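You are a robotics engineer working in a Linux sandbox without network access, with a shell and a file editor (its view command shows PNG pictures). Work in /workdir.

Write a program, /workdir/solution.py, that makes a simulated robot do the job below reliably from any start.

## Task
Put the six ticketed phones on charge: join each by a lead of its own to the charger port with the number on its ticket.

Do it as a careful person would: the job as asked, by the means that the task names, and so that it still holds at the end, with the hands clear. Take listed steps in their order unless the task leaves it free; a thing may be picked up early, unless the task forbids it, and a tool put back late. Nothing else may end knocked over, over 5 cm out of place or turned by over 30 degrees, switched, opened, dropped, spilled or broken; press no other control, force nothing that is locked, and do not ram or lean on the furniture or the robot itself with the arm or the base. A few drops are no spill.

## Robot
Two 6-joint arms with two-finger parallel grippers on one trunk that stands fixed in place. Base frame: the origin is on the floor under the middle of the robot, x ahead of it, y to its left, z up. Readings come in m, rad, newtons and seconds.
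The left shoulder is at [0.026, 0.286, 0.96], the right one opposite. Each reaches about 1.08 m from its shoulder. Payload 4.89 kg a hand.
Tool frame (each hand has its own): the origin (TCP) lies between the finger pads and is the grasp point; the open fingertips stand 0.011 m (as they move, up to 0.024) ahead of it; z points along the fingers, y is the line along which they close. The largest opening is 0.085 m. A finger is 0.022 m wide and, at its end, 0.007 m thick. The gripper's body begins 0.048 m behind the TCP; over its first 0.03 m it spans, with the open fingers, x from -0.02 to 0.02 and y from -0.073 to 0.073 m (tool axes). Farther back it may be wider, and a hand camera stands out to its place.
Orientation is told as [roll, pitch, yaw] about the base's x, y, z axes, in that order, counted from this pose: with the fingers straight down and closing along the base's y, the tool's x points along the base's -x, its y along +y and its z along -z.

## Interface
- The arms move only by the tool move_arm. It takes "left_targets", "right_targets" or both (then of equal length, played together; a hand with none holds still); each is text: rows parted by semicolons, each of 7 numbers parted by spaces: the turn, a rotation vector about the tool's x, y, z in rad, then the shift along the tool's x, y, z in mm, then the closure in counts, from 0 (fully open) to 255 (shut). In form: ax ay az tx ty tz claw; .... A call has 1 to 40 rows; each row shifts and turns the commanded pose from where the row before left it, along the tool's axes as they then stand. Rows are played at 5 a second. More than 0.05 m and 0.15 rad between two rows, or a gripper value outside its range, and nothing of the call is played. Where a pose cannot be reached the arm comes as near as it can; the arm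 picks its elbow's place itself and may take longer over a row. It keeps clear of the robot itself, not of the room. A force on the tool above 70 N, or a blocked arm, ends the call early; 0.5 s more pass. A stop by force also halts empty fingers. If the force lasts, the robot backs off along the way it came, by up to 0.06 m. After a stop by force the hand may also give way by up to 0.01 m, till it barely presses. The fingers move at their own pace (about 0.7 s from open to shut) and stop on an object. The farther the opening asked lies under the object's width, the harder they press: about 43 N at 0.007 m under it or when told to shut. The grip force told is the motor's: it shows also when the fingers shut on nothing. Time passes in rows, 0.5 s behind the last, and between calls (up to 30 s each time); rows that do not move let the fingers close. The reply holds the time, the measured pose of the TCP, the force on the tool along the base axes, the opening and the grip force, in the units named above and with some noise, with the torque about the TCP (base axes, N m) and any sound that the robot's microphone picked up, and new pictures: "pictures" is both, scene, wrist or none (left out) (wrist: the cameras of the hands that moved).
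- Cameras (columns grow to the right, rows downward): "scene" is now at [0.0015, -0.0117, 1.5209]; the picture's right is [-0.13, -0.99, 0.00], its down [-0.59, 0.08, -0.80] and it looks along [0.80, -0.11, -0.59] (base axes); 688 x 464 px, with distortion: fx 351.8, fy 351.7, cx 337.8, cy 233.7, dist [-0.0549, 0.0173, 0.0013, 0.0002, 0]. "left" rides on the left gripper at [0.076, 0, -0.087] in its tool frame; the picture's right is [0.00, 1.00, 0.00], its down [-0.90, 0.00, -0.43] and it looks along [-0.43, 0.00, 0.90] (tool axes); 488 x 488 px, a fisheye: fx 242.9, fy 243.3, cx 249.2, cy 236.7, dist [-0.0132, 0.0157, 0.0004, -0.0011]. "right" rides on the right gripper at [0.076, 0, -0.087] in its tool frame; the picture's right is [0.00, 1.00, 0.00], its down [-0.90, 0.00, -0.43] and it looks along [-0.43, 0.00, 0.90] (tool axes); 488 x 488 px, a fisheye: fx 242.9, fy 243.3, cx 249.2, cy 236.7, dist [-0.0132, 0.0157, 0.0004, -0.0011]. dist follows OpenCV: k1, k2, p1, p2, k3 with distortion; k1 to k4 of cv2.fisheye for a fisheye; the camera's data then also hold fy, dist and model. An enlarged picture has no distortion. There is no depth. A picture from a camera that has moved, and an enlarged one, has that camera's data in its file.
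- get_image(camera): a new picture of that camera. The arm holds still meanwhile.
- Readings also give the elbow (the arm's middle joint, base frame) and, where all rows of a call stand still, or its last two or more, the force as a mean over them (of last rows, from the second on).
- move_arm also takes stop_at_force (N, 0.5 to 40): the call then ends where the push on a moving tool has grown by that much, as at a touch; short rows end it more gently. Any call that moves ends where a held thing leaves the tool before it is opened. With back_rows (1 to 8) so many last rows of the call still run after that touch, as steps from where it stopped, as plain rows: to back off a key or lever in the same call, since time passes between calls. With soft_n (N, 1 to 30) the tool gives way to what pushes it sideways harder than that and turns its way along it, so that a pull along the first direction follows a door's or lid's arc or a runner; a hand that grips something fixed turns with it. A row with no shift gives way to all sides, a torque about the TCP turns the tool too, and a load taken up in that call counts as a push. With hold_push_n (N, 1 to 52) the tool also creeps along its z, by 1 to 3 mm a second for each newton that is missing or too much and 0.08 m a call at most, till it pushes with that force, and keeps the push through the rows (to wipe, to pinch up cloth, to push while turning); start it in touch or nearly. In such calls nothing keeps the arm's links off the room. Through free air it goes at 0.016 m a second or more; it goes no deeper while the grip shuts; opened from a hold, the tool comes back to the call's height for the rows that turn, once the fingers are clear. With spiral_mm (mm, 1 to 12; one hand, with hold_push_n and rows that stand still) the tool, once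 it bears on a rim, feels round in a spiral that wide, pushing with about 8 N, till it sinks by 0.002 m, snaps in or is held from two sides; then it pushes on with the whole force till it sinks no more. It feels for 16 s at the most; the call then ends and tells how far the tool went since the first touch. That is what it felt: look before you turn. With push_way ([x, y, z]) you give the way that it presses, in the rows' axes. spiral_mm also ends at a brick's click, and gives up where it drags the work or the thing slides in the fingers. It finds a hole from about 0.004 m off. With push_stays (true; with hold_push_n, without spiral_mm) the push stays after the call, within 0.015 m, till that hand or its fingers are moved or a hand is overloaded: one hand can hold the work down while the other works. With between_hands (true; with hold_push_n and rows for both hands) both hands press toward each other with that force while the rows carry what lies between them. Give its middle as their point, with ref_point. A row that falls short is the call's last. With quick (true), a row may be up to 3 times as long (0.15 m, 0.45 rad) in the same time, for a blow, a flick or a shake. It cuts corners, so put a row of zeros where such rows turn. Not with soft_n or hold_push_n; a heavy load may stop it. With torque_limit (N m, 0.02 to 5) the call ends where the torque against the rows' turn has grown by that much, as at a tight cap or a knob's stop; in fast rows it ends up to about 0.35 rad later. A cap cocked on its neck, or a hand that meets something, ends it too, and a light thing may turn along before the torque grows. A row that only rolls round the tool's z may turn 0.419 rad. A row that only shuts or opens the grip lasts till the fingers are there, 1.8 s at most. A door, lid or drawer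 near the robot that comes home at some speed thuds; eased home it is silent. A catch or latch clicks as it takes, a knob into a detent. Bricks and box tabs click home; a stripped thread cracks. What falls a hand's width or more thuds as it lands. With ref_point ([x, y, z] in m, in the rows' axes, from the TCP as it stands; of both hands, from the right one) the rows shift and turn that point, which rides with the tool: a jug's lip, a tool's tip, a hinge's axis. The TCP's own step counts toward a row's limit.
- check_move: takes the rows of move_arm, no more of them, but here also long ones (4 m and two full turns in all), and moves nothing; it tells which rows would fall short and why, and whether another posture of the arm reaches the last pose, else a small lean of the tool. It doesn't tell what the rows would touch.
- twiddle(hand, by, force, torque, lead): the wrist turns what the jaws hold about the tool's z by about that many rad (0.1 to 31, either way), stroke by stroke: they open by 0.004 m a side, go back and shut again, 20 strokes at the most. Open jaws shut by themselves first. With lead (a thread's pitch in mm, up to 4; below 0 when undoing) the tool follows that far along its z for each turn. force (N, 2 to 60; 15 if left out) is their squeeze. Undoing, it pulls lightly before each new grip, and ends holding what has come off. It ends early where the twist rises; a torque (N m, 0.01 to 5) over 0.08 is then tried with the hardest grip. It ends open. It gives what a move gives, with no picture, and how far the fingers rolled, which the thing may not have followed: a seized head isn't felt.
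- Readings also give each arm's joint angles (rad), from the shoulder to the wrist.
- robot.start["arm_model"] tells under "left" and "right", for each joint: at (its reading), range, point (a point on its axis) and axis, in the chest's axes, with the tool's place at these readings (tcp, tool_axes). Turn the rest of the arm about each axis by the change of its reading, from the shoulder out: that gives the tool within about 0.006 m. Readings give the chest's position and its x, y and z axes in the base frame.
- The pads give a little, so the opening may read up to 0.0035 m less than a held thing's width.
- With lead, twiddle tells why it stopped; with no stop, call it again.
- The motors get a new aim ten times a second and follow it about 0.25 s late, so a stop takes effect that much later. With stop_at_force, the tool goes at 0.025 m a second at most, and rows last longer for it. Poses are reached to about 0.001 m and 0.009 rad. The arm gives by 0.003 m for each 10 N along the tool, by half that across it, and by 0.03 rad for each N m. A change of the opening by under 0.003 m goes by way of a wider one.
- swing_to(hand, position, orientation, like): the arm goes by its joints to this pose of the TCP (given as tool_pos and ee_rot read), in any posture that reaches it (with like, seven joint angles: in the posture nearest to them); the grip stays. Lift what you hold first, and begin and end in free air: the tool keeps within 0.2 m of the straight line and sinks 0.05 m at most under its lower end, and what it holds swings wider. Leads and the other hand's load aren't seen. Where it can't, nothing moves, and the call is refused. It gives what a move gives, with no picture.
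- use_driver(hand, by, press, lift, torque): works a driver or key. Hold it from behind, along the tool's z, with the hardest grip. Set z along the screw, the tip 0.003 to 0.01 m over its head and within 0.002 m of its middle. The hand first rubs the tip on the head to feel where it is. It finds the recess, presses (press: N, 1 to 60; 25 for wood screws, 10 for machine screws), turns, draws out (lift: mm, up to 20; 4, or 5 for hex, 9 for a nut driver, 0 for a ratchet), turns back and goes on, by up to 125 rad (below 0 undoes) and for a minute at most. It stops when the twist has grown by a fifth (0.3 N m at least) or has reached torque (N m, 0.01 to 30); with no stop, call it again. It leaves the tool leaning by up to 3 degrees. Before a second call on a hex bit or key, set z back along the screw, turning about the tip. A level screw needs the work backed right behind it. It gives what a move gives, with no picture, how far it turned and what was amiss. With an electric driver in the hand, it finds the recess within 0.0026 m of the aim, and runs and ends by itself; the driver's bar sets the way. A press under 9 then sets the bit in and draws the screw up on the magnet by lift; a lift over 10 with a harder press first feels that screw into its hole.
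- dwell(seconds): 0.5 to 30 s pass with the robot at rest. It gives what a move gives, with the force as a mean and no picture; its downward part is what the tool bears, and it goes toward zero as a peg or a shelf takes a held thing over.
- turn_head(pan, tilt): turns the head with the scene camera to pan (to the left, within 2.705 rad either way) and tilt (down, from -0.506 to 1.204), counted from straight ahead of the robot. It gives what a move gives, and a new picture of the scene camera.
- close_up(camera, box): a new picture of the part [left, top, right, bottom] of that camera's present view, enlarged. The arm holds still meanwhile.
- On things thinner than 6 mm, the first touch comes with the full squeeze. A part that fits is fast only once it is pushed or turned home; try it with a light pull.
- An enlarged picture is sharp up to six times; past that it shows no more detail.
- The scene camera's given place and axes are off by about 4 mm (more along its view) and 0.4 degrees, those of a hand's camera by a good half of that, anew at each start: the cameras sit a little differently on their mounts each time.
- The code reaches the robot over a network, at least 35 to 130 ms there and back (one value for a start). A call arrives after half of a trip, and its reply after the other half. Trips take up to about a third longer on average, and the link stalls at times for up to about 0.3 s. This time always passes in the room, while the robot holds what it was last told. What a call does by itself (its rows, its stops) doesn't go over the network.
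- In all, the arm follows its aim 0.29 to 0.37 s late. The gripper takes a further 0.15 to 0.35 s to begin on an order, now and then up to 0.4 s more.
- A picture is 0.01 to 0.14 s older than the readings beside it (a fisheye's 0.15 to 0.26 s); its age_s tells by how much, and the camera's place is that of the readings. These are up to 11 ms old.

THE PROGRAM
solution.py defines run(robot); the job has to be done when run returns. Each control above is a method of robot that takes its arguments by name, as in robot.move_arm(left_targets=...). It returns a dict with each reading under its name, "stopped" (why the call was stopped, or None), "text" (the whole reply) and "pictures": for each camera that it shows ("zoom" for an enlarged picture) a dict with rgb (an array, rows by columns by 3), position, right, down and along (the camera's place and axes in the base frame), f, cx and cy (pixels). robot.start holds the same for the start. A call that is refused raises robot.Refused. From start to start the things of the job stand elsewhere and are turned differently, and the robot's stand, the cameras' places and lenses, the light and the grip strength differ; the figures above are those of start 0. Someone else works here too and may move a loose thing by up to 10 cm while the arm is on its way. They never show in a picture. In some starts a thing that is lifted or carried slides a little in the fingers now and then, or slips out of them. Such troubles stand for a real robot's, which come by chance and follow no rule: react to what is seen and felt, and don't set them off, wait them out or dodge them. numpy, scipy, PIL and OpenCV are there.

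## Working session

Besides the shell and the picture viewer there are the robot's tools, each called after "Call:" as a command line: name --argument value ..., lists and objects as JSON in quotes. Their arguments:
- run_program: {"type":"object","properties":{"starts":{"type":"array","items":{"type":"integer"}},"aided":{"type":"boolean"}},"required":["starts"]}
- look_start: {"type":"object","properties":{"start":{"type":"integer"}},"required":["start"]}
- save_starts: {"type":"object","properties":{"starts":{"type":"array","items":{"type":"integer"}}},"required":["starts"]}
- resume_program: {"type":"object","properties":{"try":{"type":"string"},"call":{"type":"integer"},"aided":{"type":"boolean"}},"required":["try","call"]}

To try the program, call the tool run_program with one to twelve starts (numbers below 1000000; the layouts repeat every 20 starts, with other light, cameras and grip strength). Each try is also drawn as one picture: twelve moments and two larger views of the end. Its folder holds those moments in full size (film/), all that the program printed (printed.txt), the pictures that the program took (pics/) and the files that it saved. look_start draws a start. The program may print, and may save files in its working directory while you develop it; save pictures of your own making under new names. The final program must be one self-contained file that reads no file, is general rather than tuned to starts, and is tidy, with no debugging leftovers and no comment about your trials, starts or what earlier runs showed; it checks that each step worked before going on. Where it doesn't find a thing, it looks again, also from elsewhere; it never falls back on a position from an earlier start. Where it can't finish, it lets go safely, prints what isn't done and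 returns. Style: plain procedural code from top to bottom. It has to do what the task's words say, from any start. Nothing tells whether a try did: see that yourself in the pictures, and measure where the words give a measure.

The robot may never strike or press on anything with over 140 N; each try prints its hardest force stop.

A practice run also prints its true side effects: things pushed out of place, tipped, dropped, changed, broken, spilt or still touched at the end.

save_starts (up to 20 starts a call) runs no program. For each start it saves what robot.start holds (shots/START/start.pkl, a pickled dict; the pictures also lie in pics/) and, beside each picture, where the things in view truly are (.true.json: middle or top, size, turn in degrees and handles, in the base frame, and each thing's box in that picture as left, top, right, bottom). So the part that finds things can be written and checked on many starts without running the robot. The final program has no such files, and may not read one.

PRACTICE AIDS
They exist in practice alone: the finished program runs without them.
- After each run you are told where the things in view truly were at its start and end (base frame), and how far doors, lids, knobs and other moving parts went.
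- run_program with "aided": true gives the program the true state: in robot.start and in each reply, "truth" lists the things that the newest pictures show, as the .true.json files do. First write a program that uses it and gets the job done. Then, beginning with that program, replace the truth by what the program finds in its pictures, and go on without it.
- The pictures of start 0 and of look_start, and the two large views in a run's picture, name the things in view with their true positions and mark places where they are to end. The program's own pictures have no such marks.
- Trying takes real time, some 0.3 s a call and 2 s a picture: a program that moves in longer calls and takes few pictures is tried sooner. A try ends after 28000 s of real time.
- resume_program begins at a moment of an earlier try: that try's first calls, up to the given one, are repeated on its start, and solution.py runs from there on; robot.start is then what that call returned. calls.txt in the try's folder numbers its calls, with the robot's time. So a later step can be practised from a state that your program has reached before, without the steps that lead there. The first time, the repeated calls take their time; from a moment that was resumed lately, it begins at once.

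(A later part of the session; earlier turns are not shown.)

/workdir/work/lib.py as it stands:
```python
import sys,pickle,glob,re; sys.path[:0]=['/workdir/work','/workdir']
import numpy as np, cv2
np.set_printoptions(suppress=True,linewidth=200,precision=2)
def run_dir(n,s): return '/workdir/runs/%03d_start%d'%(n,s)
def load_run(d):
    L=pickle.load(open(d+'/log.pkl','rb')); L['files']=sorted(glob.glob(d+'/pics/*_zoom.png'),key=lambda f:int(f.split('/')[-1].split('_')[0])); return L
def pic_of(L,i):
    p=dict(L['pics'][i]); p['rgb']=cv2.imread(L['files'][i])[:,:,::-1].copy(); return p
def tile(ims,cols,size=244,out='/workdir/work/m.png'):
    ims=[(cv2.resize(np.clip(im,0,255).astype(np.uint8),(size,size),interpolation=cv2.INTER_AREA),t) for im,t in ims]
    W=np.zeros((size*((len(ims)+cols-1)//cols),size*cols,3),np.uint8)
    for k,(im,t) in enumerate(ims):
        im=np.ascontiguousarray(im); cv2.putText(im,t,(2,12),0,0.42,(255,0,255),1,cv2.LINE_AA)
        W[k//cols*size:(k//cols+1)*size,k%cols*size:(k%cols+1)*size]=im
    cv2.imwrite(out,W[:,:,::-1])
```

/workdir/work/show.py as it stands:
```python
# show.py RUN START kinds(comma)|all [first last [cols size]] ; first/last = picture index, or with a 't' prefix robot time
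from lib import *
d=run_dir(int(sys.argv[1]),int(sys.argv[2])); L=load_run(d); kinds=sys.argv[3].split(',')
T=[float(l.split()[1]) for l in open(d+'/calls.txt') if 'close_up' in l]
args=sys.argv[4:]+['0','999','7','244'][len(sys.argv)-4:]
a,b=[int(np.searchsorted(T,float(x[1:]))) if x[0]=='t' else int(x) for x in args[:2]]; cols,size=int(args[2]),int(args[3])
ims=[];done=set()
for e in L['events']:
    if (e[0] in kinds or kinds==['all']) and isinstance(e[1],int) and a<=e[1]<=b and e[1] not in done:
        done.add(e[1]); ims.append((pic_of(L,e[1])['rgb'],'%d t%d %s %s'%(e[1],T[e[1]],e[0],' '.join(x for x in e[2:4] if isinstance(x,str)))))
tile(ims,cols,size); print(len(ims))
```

Call:
run_program --starts '[27,28,30,31,34,40,46,52,58,53,59,45]'

```text
start 27: the program ran to its end; ended at 910 s after 516 calls; force stops 0; side effects: none; picture: runs/011_start27/film.png
truly, at the start (base frame, m): white charging lead middle [0.616, 0.412, 0.742]; large white plug middle [0.712, 0.368, 0.744], turned -98.0 degrees; small white plug middle [0.719, 0.428, 0.743], turned -98.0 degrees; red charging lead middle [0.589, 0.217, 0.742]; large red plug middle [0.692, 0.19, 0.744], turned -90.0 degrees; small red plug middle [0.688, 0.249, 0.743], turned -88.0 degrees; black charging lead middle [0.563, 0.156, 0.743]; large black plug middle [0.645, 0.084, 0.744], turned -122.0 degrees; small black plug middle [0.663, 0.141, 0.743], turned -115.0 degrees; blue charging lead middle [0.588, 0.001, 0.742]; large blue plug middle [0.689, 0.031, 0.744], turned -90.0 degrees; small blue plug middle [0.687, -0.029, 0.743], turned -90.0 degrees; grey charging lead middle [0.56, -0.139, 0.742]; large grey plug middle [0.646, -0.079, 0.744], turned -72.0 degrees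; small grey plug middle [0.664, -0.136, 0.743], turned -72.0 degrees; green charging lead middle [0.617, -0.255, 0.742]
truly, at the end (base frame, m): white charging lead middle [0.674, 0.231, 0.757]; large white plug middle [0.753, 0.104, 0.762], turned -90.0 degrees; small white plug middle [0.753, 0.358, 0.764], turned -90.0 degrees; red charging lead middle [0.662, 0.179, 0.752]; large red plug middle [0.753, 0.078, 0.761], turned -90.0 degrees; small red plug middle [0.753, 0.278, 0.764], turned -90.0 degrees; black charging lead middle [0.654, 0.167, 0.751]; large black plug middle [0.753, 0.13, 0.763], turned -90.0 degrees; small black plug middle [0.753, 0.198, 0.764], turned -90.0 degrees; blue charging lead middle [0.654, -0.037, 0.75]; large blue plug middle [0.753, 0.0, 0.762], turned -90.0 degrees; small blue plug middle [0.753, -0.068, 0.764], turned -90.0 degrees; grey charging lead middle [0.663, -0.049, 0.753]; large grey plug middle [0.753, 0.052, 0.762], turned -90.0 degrees; small grey plug middle [0.753, -0.148, 0.764], turned -90.0 degrees; green charging lead middle [0.674, -0.102, 0.756]

start 28: the program ran to its end; ended at 1110 s after 682 calls; force stops 0; side effects: none; picture: runs/011_start28/film.png
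truly, at the start (base frame, m): white charging lead middle [0.597, 0.213, 0.743]; large white plug middle [0.703, 0.215, 0.744], turned -72.0 degrees; small white plug middle [0.683, 0.273, 0.743], turned -74.0 degrees; red charging lead middle [0.595, 0.16, 0.743]; large red plug middle [0.688, 0.109, 0.744], turned -102.0 degrees; small red plug middle [0.698, 0.169, 0.744], turned -102.0 degrees; black charging lead middle [0.591, -0.032, 0.743]; large black plug middle [0.696, 0.011, 0.744], turned -55.0 degrees; small black plug middle [0.64, 0.053, 0.743], turned -50.0 degrees; blue charging lead middle [0.59, -0.058, 0.743]; large blue plug middle [0.694, -0.045, 0.745], turned -94.0 degrees; small blue plug middle [0.685, -0.103, 0.743], turned -99.0 degrees; grey charging lead middle [0.547, -0.233, 0.742]; large grey plug middle [0.641, -0.186, 0.744], turned -80.0 degrees; small grey plug middle [0.651, -0.245, 0.743], turned -80.0 degrees; green charging lead middle [0.618, -0.356, 0.742]
truly, at the end (base frame, m): white charging lead middle [0.674, 0.131, 0.754]; large white plug middle [0.753, 0.004, 0.762], turned -90.0 degrees; small white plug middle [0.753, 0.257, 0.764], turned -90.0 degrees; red charging lead middle [0.664, 0.078, 0.751]; large red plug middle [0.753, -0.022, 0.761], turned -90.0 degrees; small red plug middle [0.753, 0.178, 0.764], turned -90.0 degrees; black charging lead middle [0.671, 0.022, 0.751]; large black plug middle [0.753, 0.03, 0.763], turned -90.0 degrees; small black plug middle [0.753, 0.098, 0.764], turned -90.0 degrees; blue charging lead middle [0.665, -0.1, 0.75]; large blue plug middle [0.753, -0.1, 0.761], turned -89.0 degrees; small blue plug middle [0.753, -0.168, 0.764], turned -90.0 degrees; grey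 charging lead middle [0.663, -0.148, 0.751]; large grey plug middle [0.753, -0.048, 0.761], turned -90.0 degrees; small grey plug middle [0.753, -0.248, 0.764], turned -90.0 degrees; green charging lead middle [0.674, -0.201, 0.754]

start 30: the program ran to its end; ended at 825 s after 464 calls; force stops 0; side effects: none; picture: runs/011_start30/film.png
truly, at the start (base frame, m): white charging lead middle [0.417, 0.292, 0.741]; large white plug middle [0.515, 0.253, 0.744], turned -95.0 degrees; small white plug middle [0.519, 0.313, 0.743], turned -95.0 degrees; red charging lead middle [0.508, 0.119, 0.743]; large red plug middle [0.61, 0.148, 0.744], turned -59.0 degrees; small red plug middle [0.576, 0.198, 0.743], turned -57.0 degrees; black charging lead middle [0.51, 0.054, 0.744]; large black plug middle [0.612, 0.031, 0.744], turned -87.0 degrees; small black plug middle [0.608, 0.091, 0.744], turned -87.0 degrees; blue charging lead middle [0.488, 0.009, 0.743]; large blue plug middle [0.593, -0.012, 0.745], turned -115.0 degrees; small blue plug middle [0.563, -0.063, 0.743], turned -117.0 degrees; grey charging lead middle [0.482, -0.142, 0.742]; large grey plug middle [0.585, -0.117, 0.744], turned -93.0 degrees; small grey plug middle [0.581, -0.177, 0.743], turned -93.0 degrees; green charging lead middle [0.424, -0.238, 0.742]
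truly, at the end (base frame, m): white charging lead middle [0.575, 0.181, 0.755]; large white plug middle [0.653, 0.054, 0.762], turned -90.0 degrees; small white plug middle [0.653, 0.308, 0.764], turned -90.0 degrees; red charging lead middle [0.574, 0.129, 0.752]; large red plug middle [0.653, 0.028, 0.761], turned -91.0 degrees; small red plug middle [0.653, 0.228, 0.764], turned -90.0 degrees; black charging lead middle [0.579, 0.072, 0.75]; large black plug middle [0.653, 0.08, 0.761], turned -90.0 degrees; small black plug middle [0.653, 0.148, 0.764], turned -90.0 degrees; blue charging lead middle [0.57, -0.043, 0.751]; large blue plug middle [0.653, -0.05, 0.762], turned -90.0 degrees; small blue plug middle [0.653, -0.118, 0.764], turned -90.0 degrees; grey charging lead middle [0.563, -0.098, 0.751]; large grey plug middle [0.653, 0.002, 0.762], turned -90.0 degrees; small grey plug middle [0.653, -0.198, 0.764], turned -90.0 degrees; green charging lead middle [0.574, -0.151, 0.754]

start 31: the program ran to its end; ended at 733 s after 439 calls; force stops 0; side effects: none; picture: runs/011_start31/film.png
truly, at the start (base frame, m): white charging lead middle [0.43, 0.31, 0.742]; large white plug middle [0.534, 0.292, 0.744], turned -84.0 degrees; small white plug middle [0.526, 0.351, 0.743], turned -84.0 degrees; red charging lead middle [0.482, 0.206, 0.742]; large red plug middle [0.587, 0.191, 0.744], turned -82.0 degrees; small red plug middle [0.577, 0.25, 0.743], turned -82.0 degrees; black charging lead middle [0.484, 0.102, 0.742]; large black plug middle [0.585, 0.071, 0.744], turned -91.0 degrees; small black plug middle [0.585, 0.131, 0.743], turned -91.0 degrees; blue charging lead middle [0.475, -0.018, 0.743]; large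 blue plug middle [0.57, 0.028, 0.744], turned -82.0 degrees; small blue plug middle [0.578, -0.032, 0.743], turned -82.0 degrees; grey charging lead middle [0.45, -0.076, 0.743]; large grey plug middle [0.555, -0.08, 0.745], turned -109.0 degrees; small grey plug middle [0.535, -0.137, 0.743], turned -109.0 degrees; green charging lead middle [0.507, -0.233, 0.742]
truly, at the end (base frame, m): white charging lead middle [0.574, 0.231, 0.756]; large white plug middle [0.653, 0.104, 0.762], turned -90.0 degrees; small white plug middle [0.653, 0.358, 0.764], turned -90.0 degrees; red charging lead middle [0.563, 0.178, 0.752]; large red plug middle [0.653, 0.078, 0.761], turned -89.0 degrees; small red plug middle [0.653, 0.278, 0.764], turned -90.0 degrees; black charging lead middle [0.554, 0.167, 0.75]; large black plug middle [0.653, 0.13, 0.761], turned -90.0 degrees; small black plug middle [0.653, 0.198, 0.764], turned -90.0 degrees; blue charging lead middle [0.553, -0.033, 0.75]; large blue plug middle [0.653, 0.0, 0.761], turned -90.0 degrees; small blue plug middle [0.653, -0.069, 0.764], turned -90.0 degrees; grey charging lead middle [0.563, -0.049, 0.751]; large grey plug middle [0.653, 0.052, 0.761], turned -90.0 degrees; small grey plug middle [0.653, -0.148, 0.764], turned -90.0 degrees; green charging lead middle [0.574, -0.102, 0.755]

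start 34: the program ran to its end; ended at 736 s after 460 calls; force stops 0; side effects: none; picture: runs/011_start34/film.png
truly, at the start (base frame, m): white charging lead middle [0.564, 0.236, 0.742]; large white plug middle [0.665, 0.266, 0.744], turned -57.0 degrees; small white plug middle [0.631, 0.316, 0.743], turned -57.0 degrees; red charging lead middle [0.547, 0.143, 0.743]; large red plug middle [0.653, 0.138, 0.744], turned -79.0 degrees; small red plug middle [0.636, 0.196, 0.743], turned -74.0 degrees; black charging lead middle [0.543, 0.071, 0.743]; large black plug middle [0.642, 0.025, 0.744], turned -100.0 degrees; small black plug middle [0.641, 0.085, 0.743], turned -102.0 degrees; blue charging lead middle [0.529, -0.06, 0.742]; large blue plug middle [0.629, -0.029, 0.744], turned -90.0 degrees; small blue plug middle [0.629, -0.089, 0.743], turned -90.0 degrees; grey charging lead middle [0.514, -0.159, 0.742]; large grey plug middle [0.618, -0.138, 0.744], turned -95.0 degrees; small grey plug middle [0.611, -0.198, 0.743], turned -95.0 degrees; green charging lead middle [0.514, -0.313, 0.742]
truly, at the end (base frame, m): white charging lead middle [0.625, 0.181, 0.755]; large white plug middle [0.703, 0.054, 0.762], turned -90.0 degrees; small white plug middle [0.703, 0.308, 0.764], turned -90.0 degrees; red charging lead middle [0.613, 0.129, 0.751]; large red plug middle [0.703, 0.028, 0.761], turned -90.0 degrees; small red plug middle [0.703, 0.228, 0.764], turned -90.0 degrees; black charging lead middle [0.603, 0.112, 0.75]; large black plug middle [0.703, 0.08, 0.761], turned -90.0 degrees; small black plug middle [0.703, 0.148, 0.764], turned -90.0 degrees; blue charging lead middle [0.604, -0.087, 0.75];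 large blue plug middle [0.703, -0.05, 0.761], turned -90.0 degrees; small blue plug middle [0.703, -0.118, 0.764], turned -90.0 degrees; grey charging lead middle [0.613, -0.099, 0.754]; large grey plug middle [0.703, 0.002, 0.763], turned -89.0 degrees; small grey plug middle [0.703, -0.198, 0.764], turned -90.0 degrees; green charging lead middle [0.624, -0.152, 0.756]

start 40: the program ran to its end; ended at 741 s after 443 calls; force stops 0; side effects: none; picture: runs/011_start40/film.png
truly, at the start (base frame, m): white charging lead middle [0.663, 0.221, 0.742]; large white plug middle [0.756, 0.171, 0.744], turned -102.0 degrees; small white plug middle [0.767, 0.23, 0.743], turned -102.0 degrees; red charging lead middle [0.643, 0.107, 0.742]; large red plug middle [0.737, 0.059, 0.744], turned -100.0 degrees; small red plug middle [0.747, 0.118, 0.743], turned -100.0 degrees; black charging lead middle [0.658, -0.017, 0.742]; large black plug middle [0.75, -0.07, 0.744], turned -104.0 degrees; small black plug middle [0.763, -0.011, 0.743], turned -104.0 degrees; blue charging lead middle [0.654, -0.146, 0.742]; large blue plug middle [0.755, -0.117, 0.744], turned -91.0 degrees; small blue plug middle [0.753, -0.177, 0.743], turned -91.0 degrees; grey charging lead middle [0.637, -0.292, 0.743]; large grey plug middle [0.728, -0.235, 0.744], turned -73.0 degrees; small grey plug middle [0.74, -0.295, 0.743], turned -74.0 degrees; green charging lead middle [0.621, -0.373, 0.742]
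truly, at the end (base frame, m): white charging lead middle [0.724, 0.082, 0.756]; large white plug middle [0.803, -0.046, 0.762], turned -90.0 degrees; small white plug middle [0.803, 0.208, 0.764], turned -90.0 degrees; red charging lead middle [0.712, 0.029, 0.752]; large red plug middle [0.803, -0.072, 0.761], turned -90.0 degrees; small red plug middle [0.803, 0.128, 0.764], turned -90.0 degrees; black charging lead middle [0.704, 0.017, 0.75]; large black plug middle [0.803, -0.02, 0.762], turned -90.0 degrees; small black plug middle [0.803, 0.048, 0.764], turned -90.0 degrees; blue charging lead middle [0.704, -0.186, 0.75]; large blue plug middle [0.803, -0.15, 0.762], turned -90.0 degrees; small blue plug middle [0.803, -0.218, 0.764], turned -90.0 degrees; grey charging lead middle [0.713, -0.198, 0.752]; large grey plug middle [0.803, -0.097, 0.762], turned -90.0 degrees; small grey plug middle [0.803, -0.297, 0.764], turned -90.0 degrees; green charging lead middle [0.724, -0.251, 0.756]

start 46: the program ran to its end; ended at 770 s after 453 calls; force stops 0; side effects: none; picture: runs/011_start46/film.png
truly, at the start (base frame, m): white charging lead middle [0.591, 0.116, 0.742]; large white plug middle [0.691, 0.084, 0.744], turned -91.0 degrees; small white plug middle [0.691, 0.144, 0.743], turned -91.0 degrees; red charging lead middle [0.596, 0.013, 0.742]; large red plug middle [0.692, -0.032, 0.744], turned -98.0 degrees; small red plug middle [0.699, 0.028, 0.743], turned -98.0 degrees; black charging lead middle [0.669, 0.062, 0.745]; large black plug middle [0.765, 0.022, 0.744], turned -97.0 degrees; small black plug middle [0.771, 0.082, 0.743], turned -97.0 degrees; blue charging lead middle [0.606, -0.167, 0.742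]; large blue plug middle [0.694, -0.112, 0.744], turned -68.0 degrees; small blue plug middle [0.711, -0.167, 0.743], turned -77.0 degrees; grey charging lead middle [0.673, -0.253, 0.742]; large grey plug middle [0.77, -0.21, 0.744], turned -78.0 degrees; small grey plug middle [0.774, -0.269, 0.743], turned -83.0 degrees; green charging lead middle [0.646, -0.338, 0.742]
truly, at the end (base frame, m): white charging lead middle [0.725, 0.082, 0.754]; large white plug middle [0.802, -0.046, 0.763], turned -91.0 degrees; small white plug middle [0.803, 0.208, 0.764], turned -90.0 degrees; red charging lead middle [0.703, 0.017, 0.749]; large red plug middle [0.803, -0.02, 0.761], turned -90.0 degrees; small red plug middle [0.803, 0.048, 0.764], turned -90.0 degrees; black charging lead middle [0.713, 0.028, 0.753]; large black plug middle [0.803, -0.072, 0.761], turned -90.0 degrees; small black plug middle [0.803, 0.128, 0.764], turned -90.0 degrees; blue charging lead middle [0.704, -0.187, 0.749]; large blue plug middle [0.803, -0.15, 0.761], turned -90.0 degrees; small blue plug middle [0.803, -0.218, 0.764], turned -90.0 degrees; grey charging lead middle [0.713, -0.199, 0.752]; large grey plug middle [0.803, -0.098, 0.761], turned -90.0 degrees; small grey plug middle [0.803, -0.298, 0.764], turned -90.0 degrees; green charging lead middle [0.724, -0.252, 0.756]

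start 52: the program ran to its end; ended at 1695 s after 986 calls; force stops 0; side effects: none; picture: runs/011_start52/film.png
truly, at the start (base frame, m): white charging lead middle [0.516, 0.345, 0.742]; large white plug middle [0.612, 0.3, 0.744], turned -99.0 degrees; small white plug middle [0.619, 0.359, 0.743], turned -99.0 degrees; red charging lead middle [0.49, 0.178, 0.742]; large red plug middle [0.588, 0.139, 0.744], turned -95.0 degrees; small red plug middle [0.592, 0.198, 0.743], turned -95.0 degrees; black charging lead middle [0.509, 0.054, 0.742]; large black plug middle [0.61, 0.025, 0.744], turned -89.0 degrees; small black plug middle [0.609, 0.085, 0.743], turned -90.0 degrees; blue charging lead middle [0.519, -0.072, 0.745]; large blue plug middle [0.607, -0.015, 0.744], turned -75.0 degrees; small blue plug middle [0.622, -0.073, 0.743], turned -75.0 degrees; grey charging lead middle [0.448, -0.085, 0.742]; large grey plug middle [0.543, -0.041, 0.744], turned -82.0 degrees; small grey plug middle [0.551, -0.1, 0.743], turned -82.0 degrees; green charging lead middle [0.52, -0.228, 0.742]
truly, at the end (base frame, m): white charging lead middle [0.574, 0.181, 0.756]; large white plug middle [0.653, 0.054, 0.762], turned -90.0 degrees; small white plug middle [0.653, 0.307, 0.764], turned -90.0 degrees; red charging lead middle [0.562, 0.129, 0.752]; large red plug middle [0.653, 0.028, 0.761], turned -90.0 degrees; small red plug middle [0.653, 0.228, 0.764], turned -90.0 degrees; black charging lead middle [0.554, 0.117, 0.75]; large black plug middle [0.653, 0.08, 0.762], turned -90.0 degrees; small black plug middle [0.653, 0.148, 0.764], turned -90.0 degrees; blue charging lead middle [0.555, -0.092, 0.75]; large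 blue plug middle [0.653, -0.05, 0.762], turned -90.0 degrees; small blue plug middle [0.653, -0.118, 0.764], turned -90.0 degrees; grey charging lead middle [0.544, -0.101, 0.749]; large grey plug middle [0.653, 0.002, 0.762], turned -89.0 degrees; small grey plug middle [0.544, -0.237, 0.749], turned -90.0 degrees; green charging lead middle [0.575, -0.151, 0.752]
Not done: the small plug of the grey lead is not home in its socket.

start 58: the program ran to its end; ended at 770 s after 459 calls; force stops 0; side effects: none; picture: runs/011_start58/film.png
truly, at the start (base frame, m): white charging lead middle [0.524, 0.374, 0.742]; large white plug middle [0.597, 0.299, 0.744], turned -119.0 degrees; small white plug middle [0.625, 0.352, 0.743], turned -119.0 degrees; red charging lead middle [0.488, 0.193, 0.742]; large red plug middle [0.592, 0.176, 0.744], turned -82.0 degrees; small red plug middle [0.583, 0.235, 0.743], turned -82.0 degrees; black charging lead middle [0.477, 0.091, 0.742]; large black plug middle [0.582, 0.077, 0.744], turned -81.0 degrees; small black plug middle [0.571, 0.136, 0.743], turned -81.0 degrees; blue charging lead middle [0.49, -0.058, 0.743]; large blue plug middle [0.577, -0.012, 0.744], turned -70.0 degrees; small blue plug middle [0.597, -0.069, 0.743], turned -70.0 degrees; grey charging lead middle [0.402, -0.04, 0.74]; large grey plug middle [0.506, -0.056, 0.744], turned -115.0 degrees; small grey plug middle [0.48, -0.11, 0.743], turned -115.0 degrees; green charging lead middle [0.425, -0.19, 0.742]
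truly, at the end (base frame, m): white charging lead middle [0.574, 0.181, 0.757]; large white plug middle [0.653, 0.054, 0.763], turned -91.0 degrees; small white plug middle [0.653, 0.307, 0.764], turned -90.0 degrees; red charging lead middle [0.562, 0.129, 0.752]; large red plug middle [0.653, 0.028, 0.761], turned -90.0 degrees; small red plug middle [0.653, 0.228, 0.764], turned -90.0 degrees; black charging lead middle [0.554, 0.117, 0.751]; large black plug middle [0.653, 0.08, 0.763], turned -90.0 degrees; small black plug middle [0.653, 0.148, 0.764], turned -90.0 degrees; blue charging lead middle [0.557, -0.066, 0.75]; large blue plug middle [0.653, -0.05, 0.761], turned -90.0 degrees; small blue plug middle [0.653, -0.118, 0.764], turned -90.0 degrees; grey charging lead middle [0.563, -0.1, 0.751]; large grey plug middle [0.653, 0.002, 0.761], turned -90.0 degrees; small grey plug middle [0.653, -0.198, 0.764], turned -90.0 degrees; green charging lead middle [0.574, -0.152, 0.755]

start 53: the program ran to its end; ended at 1109 s after 634 calls; force stops 0; side effects: none; picture: runs/011_start53/film.png
truly, at the start (base frame, m): white charging lead middle [0.605, 0.264, 0.742]; large white plug middle [0.704, 0.265, 0.744], turned -70.0 degrees; small white plug middle [0.697, 0.326, 0.743], turned -65.0 degrees; red charging lead middle [0.605, 0.171, 0.742]; large red plug middle [0.71, 0.14, 0.744], turned -94.0 degrees; small red plug middle [0.701, 0.196, 0.743], turned -90.0 degrees; black charging lead middle [0.654, 0.024, 0.743]; large black plug middle [0.759, 0.039, 0.744], turned -65.0 degrees; small black plug middle [0.733, 0.092, 0.743], turned -62.0 degrees; blue charging lead middle [0.632, -0.04, 0.743]; large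 blue plug middle [0.728, -0.011, 0.745], turned -93.0 degrees; small blue plug middle [0.737, -0.069, 0.743], turned -90.0 degrees; grey charging lead middle [0.567, -0.099, 0.741]; large grey plug middle [0.66, -0.048, 0.744], turned -79.0 degrees; small grey plug middle [0.671, -0.107, 0.743], turned -78.0 degrees; green charging lead middle [0.672, -0.269, 0.742]
truly, at the end (base frame, m): white charging lead middle [0.725, 0.181, 0.754]; large white plug middle [0.803, 0.054, 0.762], turned -90.0 degrees; small white plug middle [0.803, 0.308, 0.764], turned -90.0 degrees; red charging lead middle [0.713, 0.128, 0.751]; large red plug middle [0.803, 0.028, 0.761], turned -90.0 degrees; small red plug middle [0.803, 0.228, 0.764], turned -90.0 degrees; black charging lead middle [0.736, 0.06, 0.751]; large black plug middle [0.803, 0.08, 0.761], turned -90.0 degrees; small black plug middle [0.803, 0.148, 0.764], turned -90.0 degrees; blue charging lead middle [0.711, -0.058, 0.75]; large blue plug middle [0.803, -0.05, 0.761], turned -90.0 degrees; small blue plug middle [0.803, -0.118, 0.764], turned -90.0 degrees; grey charging lead middle [0.713, -0.099, 0.75]; large grey plug middle [0.803, 0.002, 0.761], turned -90.0 degrees; small grey plug middle [0.803, -0.198, 0.764], turned -90.0 degrees; green charging lead middle [0.724, -0.152, 0.754]

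start 59: the program ran to its end; ended at 1776 s after 961 calls; force stops 0; side effects: none; picture: runs/011_start59/film.png
truly, at the start (base frame, m): white charging lead middle [0.508, 0.211, 0.742]; large white plug middle [0.598, 0.157, 0.744], turned -105.0 degrees; small white plug middle [0.612, 0.215, 0.743], turned -105.0 degrees; red charging lead middle [0.564, 0.151, 0.743]; large red plug middle [0.64, 0.077, 0.744], turned -114.0 degrees; small red plug middle [0.663, 0.133, 0.743], turned -114.0 degrees; black charging lead middle [0.541, 0.011, 0.743]; large black plug middle [0.617, -0.046, 0.745], turned -102.0 degrees; small black plug middle [0.653, 0.003, 0.743], turned -108.0 degrees; blue charging lead middle [0.548, -0.078, 0.743]; large blue plug middle [0.649, -0.1, 0.744], turned -118.0 degrees; small blue plug middle [0.623, -0.153, 0.743], turned -120.0 degrees; grey charging lead middle [0.472, -0.196, 0.741]; large grey plug middle [0.564, -0.145, 0.744], turned -78.0 degrees; small grey plug middle [0.576, -0.204, 0.743], turned -78.0 degrees; green charging lead middle [0.551, -0.275, 0.742]
truly, at the end (base frame, m): white charging lead middle [0.625, 0.081, 0.752]; large white plug middle [0.703, -0.046, 0.763], turned -90.0 degrees; small white plug middle [0.703, 0.208, 0.764], turned -90.0 degrees; red charging lead middle [0.614, 0.032, 0.75]; large red plug middle [0.703, -0.072, 0.762], turned -89.0 degrees; small red plug middle [0.703, 0.128, 0.764], turned -90.0 degrees; black charging lead middle [0.65, -0.127, 0.746]; large black plug middle [0.702, -0.019, 0.762], turned -91.0 degrees; small black plug middle [0.522, -0.162, 0.743], turned 88.0 degrees; blue charging lead middle [0.606, -0.177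, 0.75]; large blue plug middle [0.703, -0.15, 0.761], turned -90.0 degrees; small blue plug middle [0.703, -0.218, 0.764], turned -90.0 degrees; grey charging lead middle [0.613, -0.199, 0.751]; large grey plug middle [0.703, -0.098, 0.761], turned -90.0 degrees; small grey plug middle [0.703, -0.298, 0.764], turned -90.0 degrees; green charging lead middle [0.624, -0.252, 0.754]
Not done: the small plug of the black lead is not home in its socket.

start 45: the program ran to its end; ended at 975 s after 542 calls; force stops 0; side effects: none; picture: runs/011_start45/film.png
truly, at the start (base frame, m): white charging lead middle [0.554, 0.099, 0.742]; large white plug middle [0.659, 0.111, 0.744], turned -67.0 degrees; small white plug middle [0.635, 0.165, 0.743], turned -67.0 degrees; red charging lead middle [0.5, -0.02, 0.742]; large red plug middle [0.605, -0.003, 0.744], turned -64.0 degrees; small red plug middle [0.577, 0.05, 0.743], turned -64.0 degrees; black charging lead middle [0.518, -0.102, 0.742]; large black plug middle [0.622, -0.113, 0.744], turned -80.0 degrees; small black plug middle [0.611, -0.054, 0.743], turned -79.0 degrees; blue charging lead middle [0.544, -0.214, 0.742]; large blue plug middle [0.631, -0.159, 0.744], turned -70.0 degrees; small blue plug middle [0.651, -0.216, 0.743], turned -70.0 degrees; grey charging lead middle [0.48, -0.299, 0.742]; large grey plug middle [0.576, -0.255, 0.744], turned -82.0 degrees; small grey plug middle [0.583, -0.314, 0.743], turned -82.0 degrees; green charging lead middle [0.473, -0.454, 0.742]
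truly, at the end (base frame, m): white charging lead middle [0.625, 0.031, 0.756]; large white plug middle [0.703, -0.096, 0.762], turned -90.0 degrees; small white plug middle [0.703, 0.158, 0.764], turned -90.0 degrees; red charging lead middle [0.612, -0.021, 0.752]; large red plug middle [0.703, -0.122, 0.761], turned -90.0 degrees; small red plug middle [0.703, 0.078, 0.764], turned -90.0 degrees; black charging lead middle [0.603, -0.037, 0.749]; large black plug middle [0.703, -0.07, 0.761], turned -90.0 degrees; small black plug middle [0.703, -0.001, 0.764], turned -90.0 degrees; blue charging lead middle [0.603, -0.229, 0.75]; large blue plug middle [0.703, -0.2, 0.761], turned -90.0 degrees; small blue plug middle [0.703, -0.268, 0.764], turned -90.0 degrees; grey charging lead middle [0.613, -0.252, 0.752]; large grey plug middle [0.703, -0.148, 0.761], turned -90.0 degrees; small grey plug middle [0.703, -0.348, 0.764], turned -90.0 degrees; green charging lead middle [0.624, -0.302, 0.755]
```

```bash
cd /workdir; python3 work/odd.py 11
```

```text
== 27 t 905 grips 25 pushes 14 snaps 12
82 STOP | o15.5 | 149 STOP | 357 search grey large | 360 search grey large | 369 search grey large | 376 search grey large | 379 search grey large | 384 search grey large | 389 search grey large | 394 search grey large | 402 search grey large | 414 DRAW grey large [-181.16 -164.32 1.8 ] 0.31 | 422 STOP | o2.9 | 435 grey large right [-158.34 -152.52] 0.40 s-32 l0 t0 c26 cov1 | 438 UNCOVER grey large blue [-186.46 -143.22 1.8 ] -0.52 1.66 | 445 STOP | o2.1 | 479 STOP | 501 STOP | 516 SEAT 61 black small 0.88 -0.63 0.00 5.35 | 578 STOP | 611 STOP | 883 SEAT 103 black large 0.94 -0.84 0.83 -0.76 | o6.3
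== 28 t 1106 grips 34 pushes 17 snaps 13
96 STOP | 118 STOP | 149 STOP | 220 STOP | 301 STOP | 338 STOP | 349 STOP | 373 STOP | 382 STOP | 412 STOP | 436 STOP | 512 STOP | 618 SEAT 69 grey small 0.82 -0.27 0.00 4.58 | 687 STOP | 699 white large left [-26.15 236.36] 0.54 s-53 l0 t0 c86 cov0 | 702 DRAW white large [-114. 286.67 1.8 ] 0.31 | o1.5 | 711 STOP | 727 white large left [-25.81 236.46] 0.54 s-59 l0 t0 c85 cov0 | 734 STOP | o2.7 | 736 STOP | 739 STOP | 746 NEWSPOT white large [-44. 263.7 0. ] | 752 NEWSPOT white large [-44. 263.7 0. ] | 755 white large left [-25.98 231.77] 0.51 s-35 l0 t0 c135 cov0 | 758 DRAW white large [-139.9 271.08 1.8 ] 0.52 | 764 STOP | o1.2 | 768 STOP | 768 ['pop'] | 775 NEWSPOT white large [-58. 253.7 0. ] | 783 SEAT 95 red small 0.96 2.88 3.56 3.06 | o5.5 | 800 SEAT 97 white small 0.59 7.04 7.37 15.28 | 822 NEWSPOT white large [-60. 253.7 0. ] | 848 white large left [-26.02 230.75] 0.54 s-32 l0 t0 c142 cov0 | 851 DRAW white large [-113.82 287.39 1.8 ] 0.31 | 857 STOP | o1.1 | 860 STOP | 867 NEWSPOT white large [-60. 253.7 0. ] | 873 NEWSPOT white large [-60. 253.7 0. ] | 876 white large left [-25.85 230.93] 0.55 s-89 l0 t0 c126 cov0 | 879 DRAW white large [-133.98 186.15 1.8 ] -0.32 | 885 STOP | o1.7 | 899 white large left [-62.88 186.61] -0.17 s3 l1 t0 c18 cov0 | 963 SEAT 119 white large 0.99 1.34 0.34 0.00 | 1045 SEAT 131 grey large 0.76 0.65 0.77 0.00 | o6.0 | 1071 SEAT 135 black large 0.91 0.16 1.01 0.00 | o6.1 | 1091 SEAT 139 white small 0.96 1.72 2.22 5.35 | o6.1
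== 30 t 820 grips 26 pushes 12 snaps 12
246 STOP | 298 STOP | 323 STOP | 444 STOP | 558 STOP
== 31 t 729 grips 24 pushes 16 snaps 12
127 STOP | 167 STOP | 322 STOP | 382 SEAT 44 black small 0.86 -1.51 0.00 6.11 | 417 STOP | 521 STOP | 633 SEAT 71 white large 0.99 1.33 0.33 -0.76 | 659 SEAT 74 green small 0.90 -0.43 0.00 -5.35 | 705 SEAT 78 green small 0.89 -0.74 -0.31 -6.11 | 707 SEAT 79 grey small 0.89 -0.12 -0.62 -4.58 | 722 SEAT 85 white large 0.99 1.34 0.34 -0.76 | 726 SEAT 87 black small 0.81 -1.15 0.36 6.88
== 34 t 732 grips 23 pushes 16 snaps 12
68 STOP | 137 STOP | 147 STOP | 192 STOP | 249 STOP | 270 STOP | 316 STOP | 490 STOP | 571 STOP | 621 STOP | 687 SEAT 81 grey large 0.80 0.53 0.71 2.29 | o6.1 | 714 SEAT 86 black small 0.84 -1.37 -0.22 4.58 | 717 SEAT 88 white small 0.95 1.21 1.04 0.76 | o5.6
== 40 t 736 grips 24 pushes 16 snaps 12
224 STOP | 293 STOP | 337 STOP | 345 STOP | 590 SEAT 68 white small 0.85 1.69 0.69 1.53 | 736 SEAT 89 white small 0.81 1.26 0.26 4.58
== 45 t 970 grips 29 pushes 18 snaps 12
206 STOP | 217 STOP | 252 grey large right [-135.93 -119.98] 0.43 s-5 l4 t0 c19 cov0 | 307 STOP | 318 STOP | 385 green large right [-166.82 -244.78] 0.48 s-32 l0 t0 c26 cov1 | 387 UNCOVER green large grey [-199.22 -228.56 1.8 ] -1.15 -5.72 | 396 STOP | o2.0 | 452 STOP | 462 green large right [-165.56 -241.65] 0.72 s-6 l4 t0 c16 cov1 | 489 grey large right [ -40.28 -173.9 ] -0.01 s-28 l1 t0 c24 cov0 | 495 STOP | o5.3 | 622 STOP | 935 SEAT 99 grey large 0.74 0.84 1.02 0.00 | o5.9 | 958 SEAT 103 black small 0.82 -1.82 0.18 6.88
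== 46 t 765 grips 24 pushes 16 snaps 12
84 STOP | 92 white large left [-124.15 168.07] 0.04 s-5 l4 t0 c16 cov0 | 124 STOP | 183 STOP | 229 STOP | 283 STOP | 346 STOP | 502 SEAT 56 black small 0.85 -0.57 0.00 4.58 | 545 STOP | 569 STOP | 662 SEAT 71 white large 0.99 1.46 0.46 -1.53 | 760 SEAT 86 white large 0.99 1.67 0.67 -2.29 | 764 SEAT 88 black small 0.85 -0.70 -0.13 6.88
== 52 t 1691 grips 44 pushes 66 snaps 12
80 STOP | 177 STOP | 194 STOP | 223 STOP | 246 STOP | 295 STOP | 316 grey large right [-97.91 -84.88] 0.59 s-5 l4 t0 c18 cov0 | 332 STOP | 336 NEWSPOT grey large [ -76. -141.5 0. ] | 390 grey small right [ -49.52 -207.92] -0.12 s-25 l1 t0 c22 cov0 | 397 STOP | o4.1 | 400 STOP | 424 STOP | 428 NEWSPOT grey large [ -38. -161.5 0. ] | 433 grey large right [ -75.44 -164.65] -0.17 s-5 l4 t0 c17 cov0 | 515 STOP | 619 NEWSPOT grey small [ -38. -223.5 0. ] | 623 grey small right [ -42.42 -193.54] -0.20 s-22 l1 t0 c20 cov0 | 638 STOP | 642 NEWSPOT grey small [-108. -221.5 0. ] | 646 grey small right [ -41.07 -222.41] -0.44 s-25 l1 t0 c22 cov0 | o6.2 | 695 SEAT 76 grey small 0.79 -0.30 0.00 -5.35 | 701 NEWSPOT grey large [ -38. -161.5 0. ] | 706 grey large right [ -41.5 -199.03] -0.62 s-10 l1 t1 c14 cov0 | 712 STOP | 853 STOP | 868 SEAT 92 green small 0.88 -0.93 0.00 -6.11 | 915 SEAT 97 grey small 0.96 1.15 1.46 0.76 | o6.1 | 930 SEAT 98 grey small 0.94 7.33 7.63 -1.53 | 1004 STOP | 1008 NEWSPOT grey small [-118. -251.5 0. ] | 1010 grey small right [-106.8 -222.69] 0.04 s-5 l4 t0 c16 cov0 | 1317 STOP | 1430 STOP | 1645 STOP | 1652 SEAT 147 green small 0.91 -0.73 0.21 -4.58 | 1669 SEAT 154 black large 0.93 -0.29 0.80 -1.53 | o5.7
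== 53 t 1105 grips 33 pushes 18 snaps 12
83 STOP | 120 STOP | 130 STOP | 196 STOP | 272 grey large right [-155.68 -54.12] 0.76 s-5 l4 t0 c17 cov0 | 306 STOP | 343 blue large left [-51.27 32.62] 0.82 s-5 l4 t0 c17 cov0 | 413 STOP | 437 STOP | 461 STOP | 534 STOP | 541 NEWSPOT black small [-38. 133.3 0. ] | 552 STOP | 556 NEWSPOT black small [-38. 133.3 0. ] | 565 black small left [-46.42 79.82] 0.34 s-18 l1 t0 c18 cov0 | 598 STOP | 664 STOP | 690 STOP | 858 STOP | 906 STOP | 982 STOP | 1064 SEAT 109 red large 0.98 0.68 1.00 -0.76 | o5.5 | 1085 SEAT 112 black large 0.91 -0.96 0.89 -1.53 | o6.1 | 1100 SEAT 113 black large 0.89 -1.09 0.76 -0.76 | 1101 SEAT 114 black small 0.87 -0.77 -0.09 6.11
== 58 t 766 grips 24 pushes 14 snaps 12
71 STOP | 80 STOP | 150 STOP | 224 STOP | 233 STOP | 272 STOP | 284 STOP | 404 STOP | 557 SEAT 62 grey small 0.82 0.20 0.00 -4.58 | 598 STOP | 726 SEAT 78 green small 0.90 -0.94 -0.43 -5.35 | 745 SEAT 86 black large 0.93 -0.41 0.76 -3.82 | o6.0
== 59 t 1772 grips 43 pushes 15 snaps 11
181 STOP | 192 STOP | 195 ['thud'] | 271 white large left [-114.88 241.01] -0.19 s-5 l4 t0 c16 cov0 | 324 STOP | 368 STOP | 372 NEWSPOT grey large [ -76. -135.5 0. ] | 377 search blue small | 380 search blue small | 384 search blue small | 390 search blue small | 395 search blue small | 401 search blue small | 406 search blue small | 411 search blue small | 415 search blue small | 425 DRAW blue small [ -36.33 -120.81 1.8 ] -1.15 | o2.0 | 438 STOP | 442 search blue large | 463 blue large right [ -16.21 -209.26] -1.25 s-77 l0 t0 c48 cov0 | 470 STOP | o2.5 | 481 STOP | 491 blue small right [ -37.29 -158.49] -0.03 s-50 l0 t0 c62 cov0 | 498 STOP | 507 grey large right [ -42.68 -176.88] -0.39 s-56 l0 t0 c38 cov0 | 514 STOP | o3.0 | 552 STOP | 562 black small right [-75.58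 86.76] 0.32 s-5 l4 t0 c16 cov0 | 611 grey large right [ -76.08 -125.59] 0.00 s-5 l4 t0 c17 cov0 | 659 grey large right [ -75.61 -126.44] 0.01 s-5 l4 t0 c18 cov0 | 707 grey large right [ -75.69 -127.47] 0.01 s-5 l4 t0 c17 cov0 | 732 black small right [-39.41 86.46] 0.43 s-3 l1 t1 c11 cov0 | 739 STOP | 747 STOP | 787 STOP | 791 NEWSPOT black small [-38. 135.3 0. ] | 801 search black small | 804 search black small | 807 search black small | 811 search black small | 815 search black small | 822 search black small | 828 search black small | 834 search black small | 844 search black small | 855 DRAW black small [-24.99 69.86 1.8 ] 0.53 | 861 STOP | o26.4 | 871 search blue large | 898 STOP | 903 NEWSPOT blue large [-70. -65.3 0. ] | 907 blue large right [-39.57 -93.44] 0.23 s-5 l4 t0 c17 cov0 | 932 grey large right [ -53.14 -138.84] -0.08 s-30 l1 t0 c32 cov0 | 938 STOP | o4.1 | 951 NEWSPOT grey large [ -48. -151.5 0. ] | 959 search black small | 961 search black small | 964 search black small | 968 search black small | 971 search black small | 976 search black small | 981 search black small | 986 search black small | 993 search black small | 1001 DRAW black small [-63.77 54.58 1.8 ] 1.16 | 1008 STOP | o5.7 | 1024 search black small | 1027 search black small | 1030 search black small | 1033 search black small | 1036 search black small | 1041 search black small | 1046 search black small | 1051 search black small | 1058 search black small | 1067 DRAW black small [-88.29 36.08 1.8 ] -1.36 | 1074 STOP | o2.2 | 1117 search black small | 1119 search black small | 1122 search black small | 1125 search black small | 1128 search black small | 1133 search black small | 1138 search black small | 1143 search black small | 1150 search black small | 1158 DRAW black small [-54.56 55.1 1.8 ] 0.53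 | 1163 STOP | 1172 search black small | 1175 search black small | 1178 search black small | 1181 search black small | 1184 search black small | 1189 search black small | 1194 search black small | 1199 search black small | 1206 search black small | 1214 DRAW black small [-59.32 25.24 1.8 ] 1.16 | o2.0 | 1235 search black small | 1238 search black small | 1241 search black small | 1244 search black small | 1247 search black small | 1252 search black small | 1257 search black small | 1262 search black small | 1270 search black small | 1279 DRAW black small [-69.19 -6.19 1.8 ] -1.57 | o2.2 | 1293 STOP | 1302 search black small | 1305 search black small | 1309 search black small | 1312 search black small | 1317 search black small | 1322 search black small | 1328 search black small | 1333 search black small | 1340 search black small | 1381 blue small right [ -93.12 -183.35] -0.28 s-56 l0 t0 c38 cov0 | 1387 STOP | o2.3 | 1396 STOP | 1409 NEWSPOT blue large [-50. -65.3 0. ] | 1414 blue large right [-89.53 -66.21] 0.67 s-10 l4 t0 c42 cov1 | 1430 STOP | 1709 STOP | 1757 SEAT 221 grey large 0.69 0.52 0.51 2.29
```

```bash
cd /workdir && awk '/^  mv/{t=$3} t>880 && t<1130' runs/011_start52/log.txt | grep -E "SEAT|GRIP|gap|opening|heard|stopped|pinch" | cut -c1-190 | head -70; cd work; python3 show.py 11 52 all t905 t1180 6 250
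```

```text
gap [14.84 -0.24 -1.49]
gap [13.74 -0.51 -0.6 ]
gap [15.   -0.28  0.5 ]
gap [13.92 -0.27  0.99]
gap [15.24 -0.22 -2.79]
  mv r 903.70 [16.81  0.49 -1.45] [ 1.99 19.    1.55] [-15.6, -0.9, -0.3] 15.90  ['heard: snap']
gap [-1.12 -0.56 -1.2 ]
SEAT 95 green large 0.99 -0.50 0.00 0.00
SEAT 96 green small 0.87 -0.34 0.60 -1.53
SEAT 97 grey small 0.96 1.15 1.46 0.76
pinch [ 0.87 -0.81  0.4 ]
opening 6.10 22.20
SEAT 98 grey small 0.94 7.33 7.63 -1.53
SEAT 99 blue small 0.89 0.33 0.18 -1.53
SEAT 100 blue large 0.96 0.00 0.48 0.76
SEAT 101 green large 0.98 -0.82 -0.32 0.00
SEAT 102 grey large 0.76 0.18 0.19 -0.76
SEAT 103 red large 0.99 0.68 0.67 0.00
SEAT 104 white large 0.97 1.00 0.31 -0.76
SEAT 105 black large 0.91 -0.44 0.65 -1.53
SEAT 106 black small 0.83 -0.98 0.14 3.82
SEAT 107 red small 0.98 -0.18 0.15 0.00
SEAT 108 white small 0.95 0.34 0.02 1.53
GRIP grey small right [ -17.75 -209.21] -0.01 s-5 l1 t1 c0 cov0
pinch [0.42 0.33 0.1 ]
opening 12.00 24.30
gap [11.9  -0.49 -0.26]
gap [-2.97  0.07  1.17]
gap [12.71 -1.46  0.74]
gap [-3.14 -1.03  1.68]
gap [13.36  1.59  0.36]
gap [-3.09  0.5   0.79]
gap [12.62  0.07  3.65]
gap [-2.89  0.64  4.49]
  mv r 1004.50 [-0.2   0.21  3.09] [ 0.   -2.17  0.47] [0.7, 0.2, 0.9] 12.00 stopped in row 5 (right hand): the force on the tool changed by as much as was asked; the  
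GRIP grey small right [-106.8  -222.69] 0.04 s-5 l4 t0 c16 cov0
pinch [ 0.53 -0.02 -0.2 ]
opening 12.30 23.80
GRIP grey small right [-117.81 -252.69] 0.01 s-5 l1 t1 c0 cov0
pinch [ 0.28  0.09 -0.  ]
opening 12.40 23.20
gap [13.4  -0.11 -0.01]
gap [-2.68 -0.57  1.68]
gap [11.31  0.23  2.42]
gap [-2.88  0.54  4.3 ]
gap [11.8  -0.09 -1.66]
gap [-2.77  0.38  0.63]
gap [12.21  0.05 -2.98]
gap [-2.78  0.14 -1.7 ]
GRIP grey small right [-116.91 -252.23] 0.00 s-5 l1 t1 c0 cov0
pinch [ 0.38  0.07 -0.2 ]
opening 12.50 23.40
gap [13.01 -0.45  0.46]
gap [-2.68 -0.73  2.04]
gap [12.53 -1.    0.56]
gap [-2.84 -0.78  2.95]
gap [12.55  1.33 -0.05]
gap [-2.61  0.96  2.34]
gap [11.82  0.52  3.76]
gap [-2.94  0.59  6.15]
28
```

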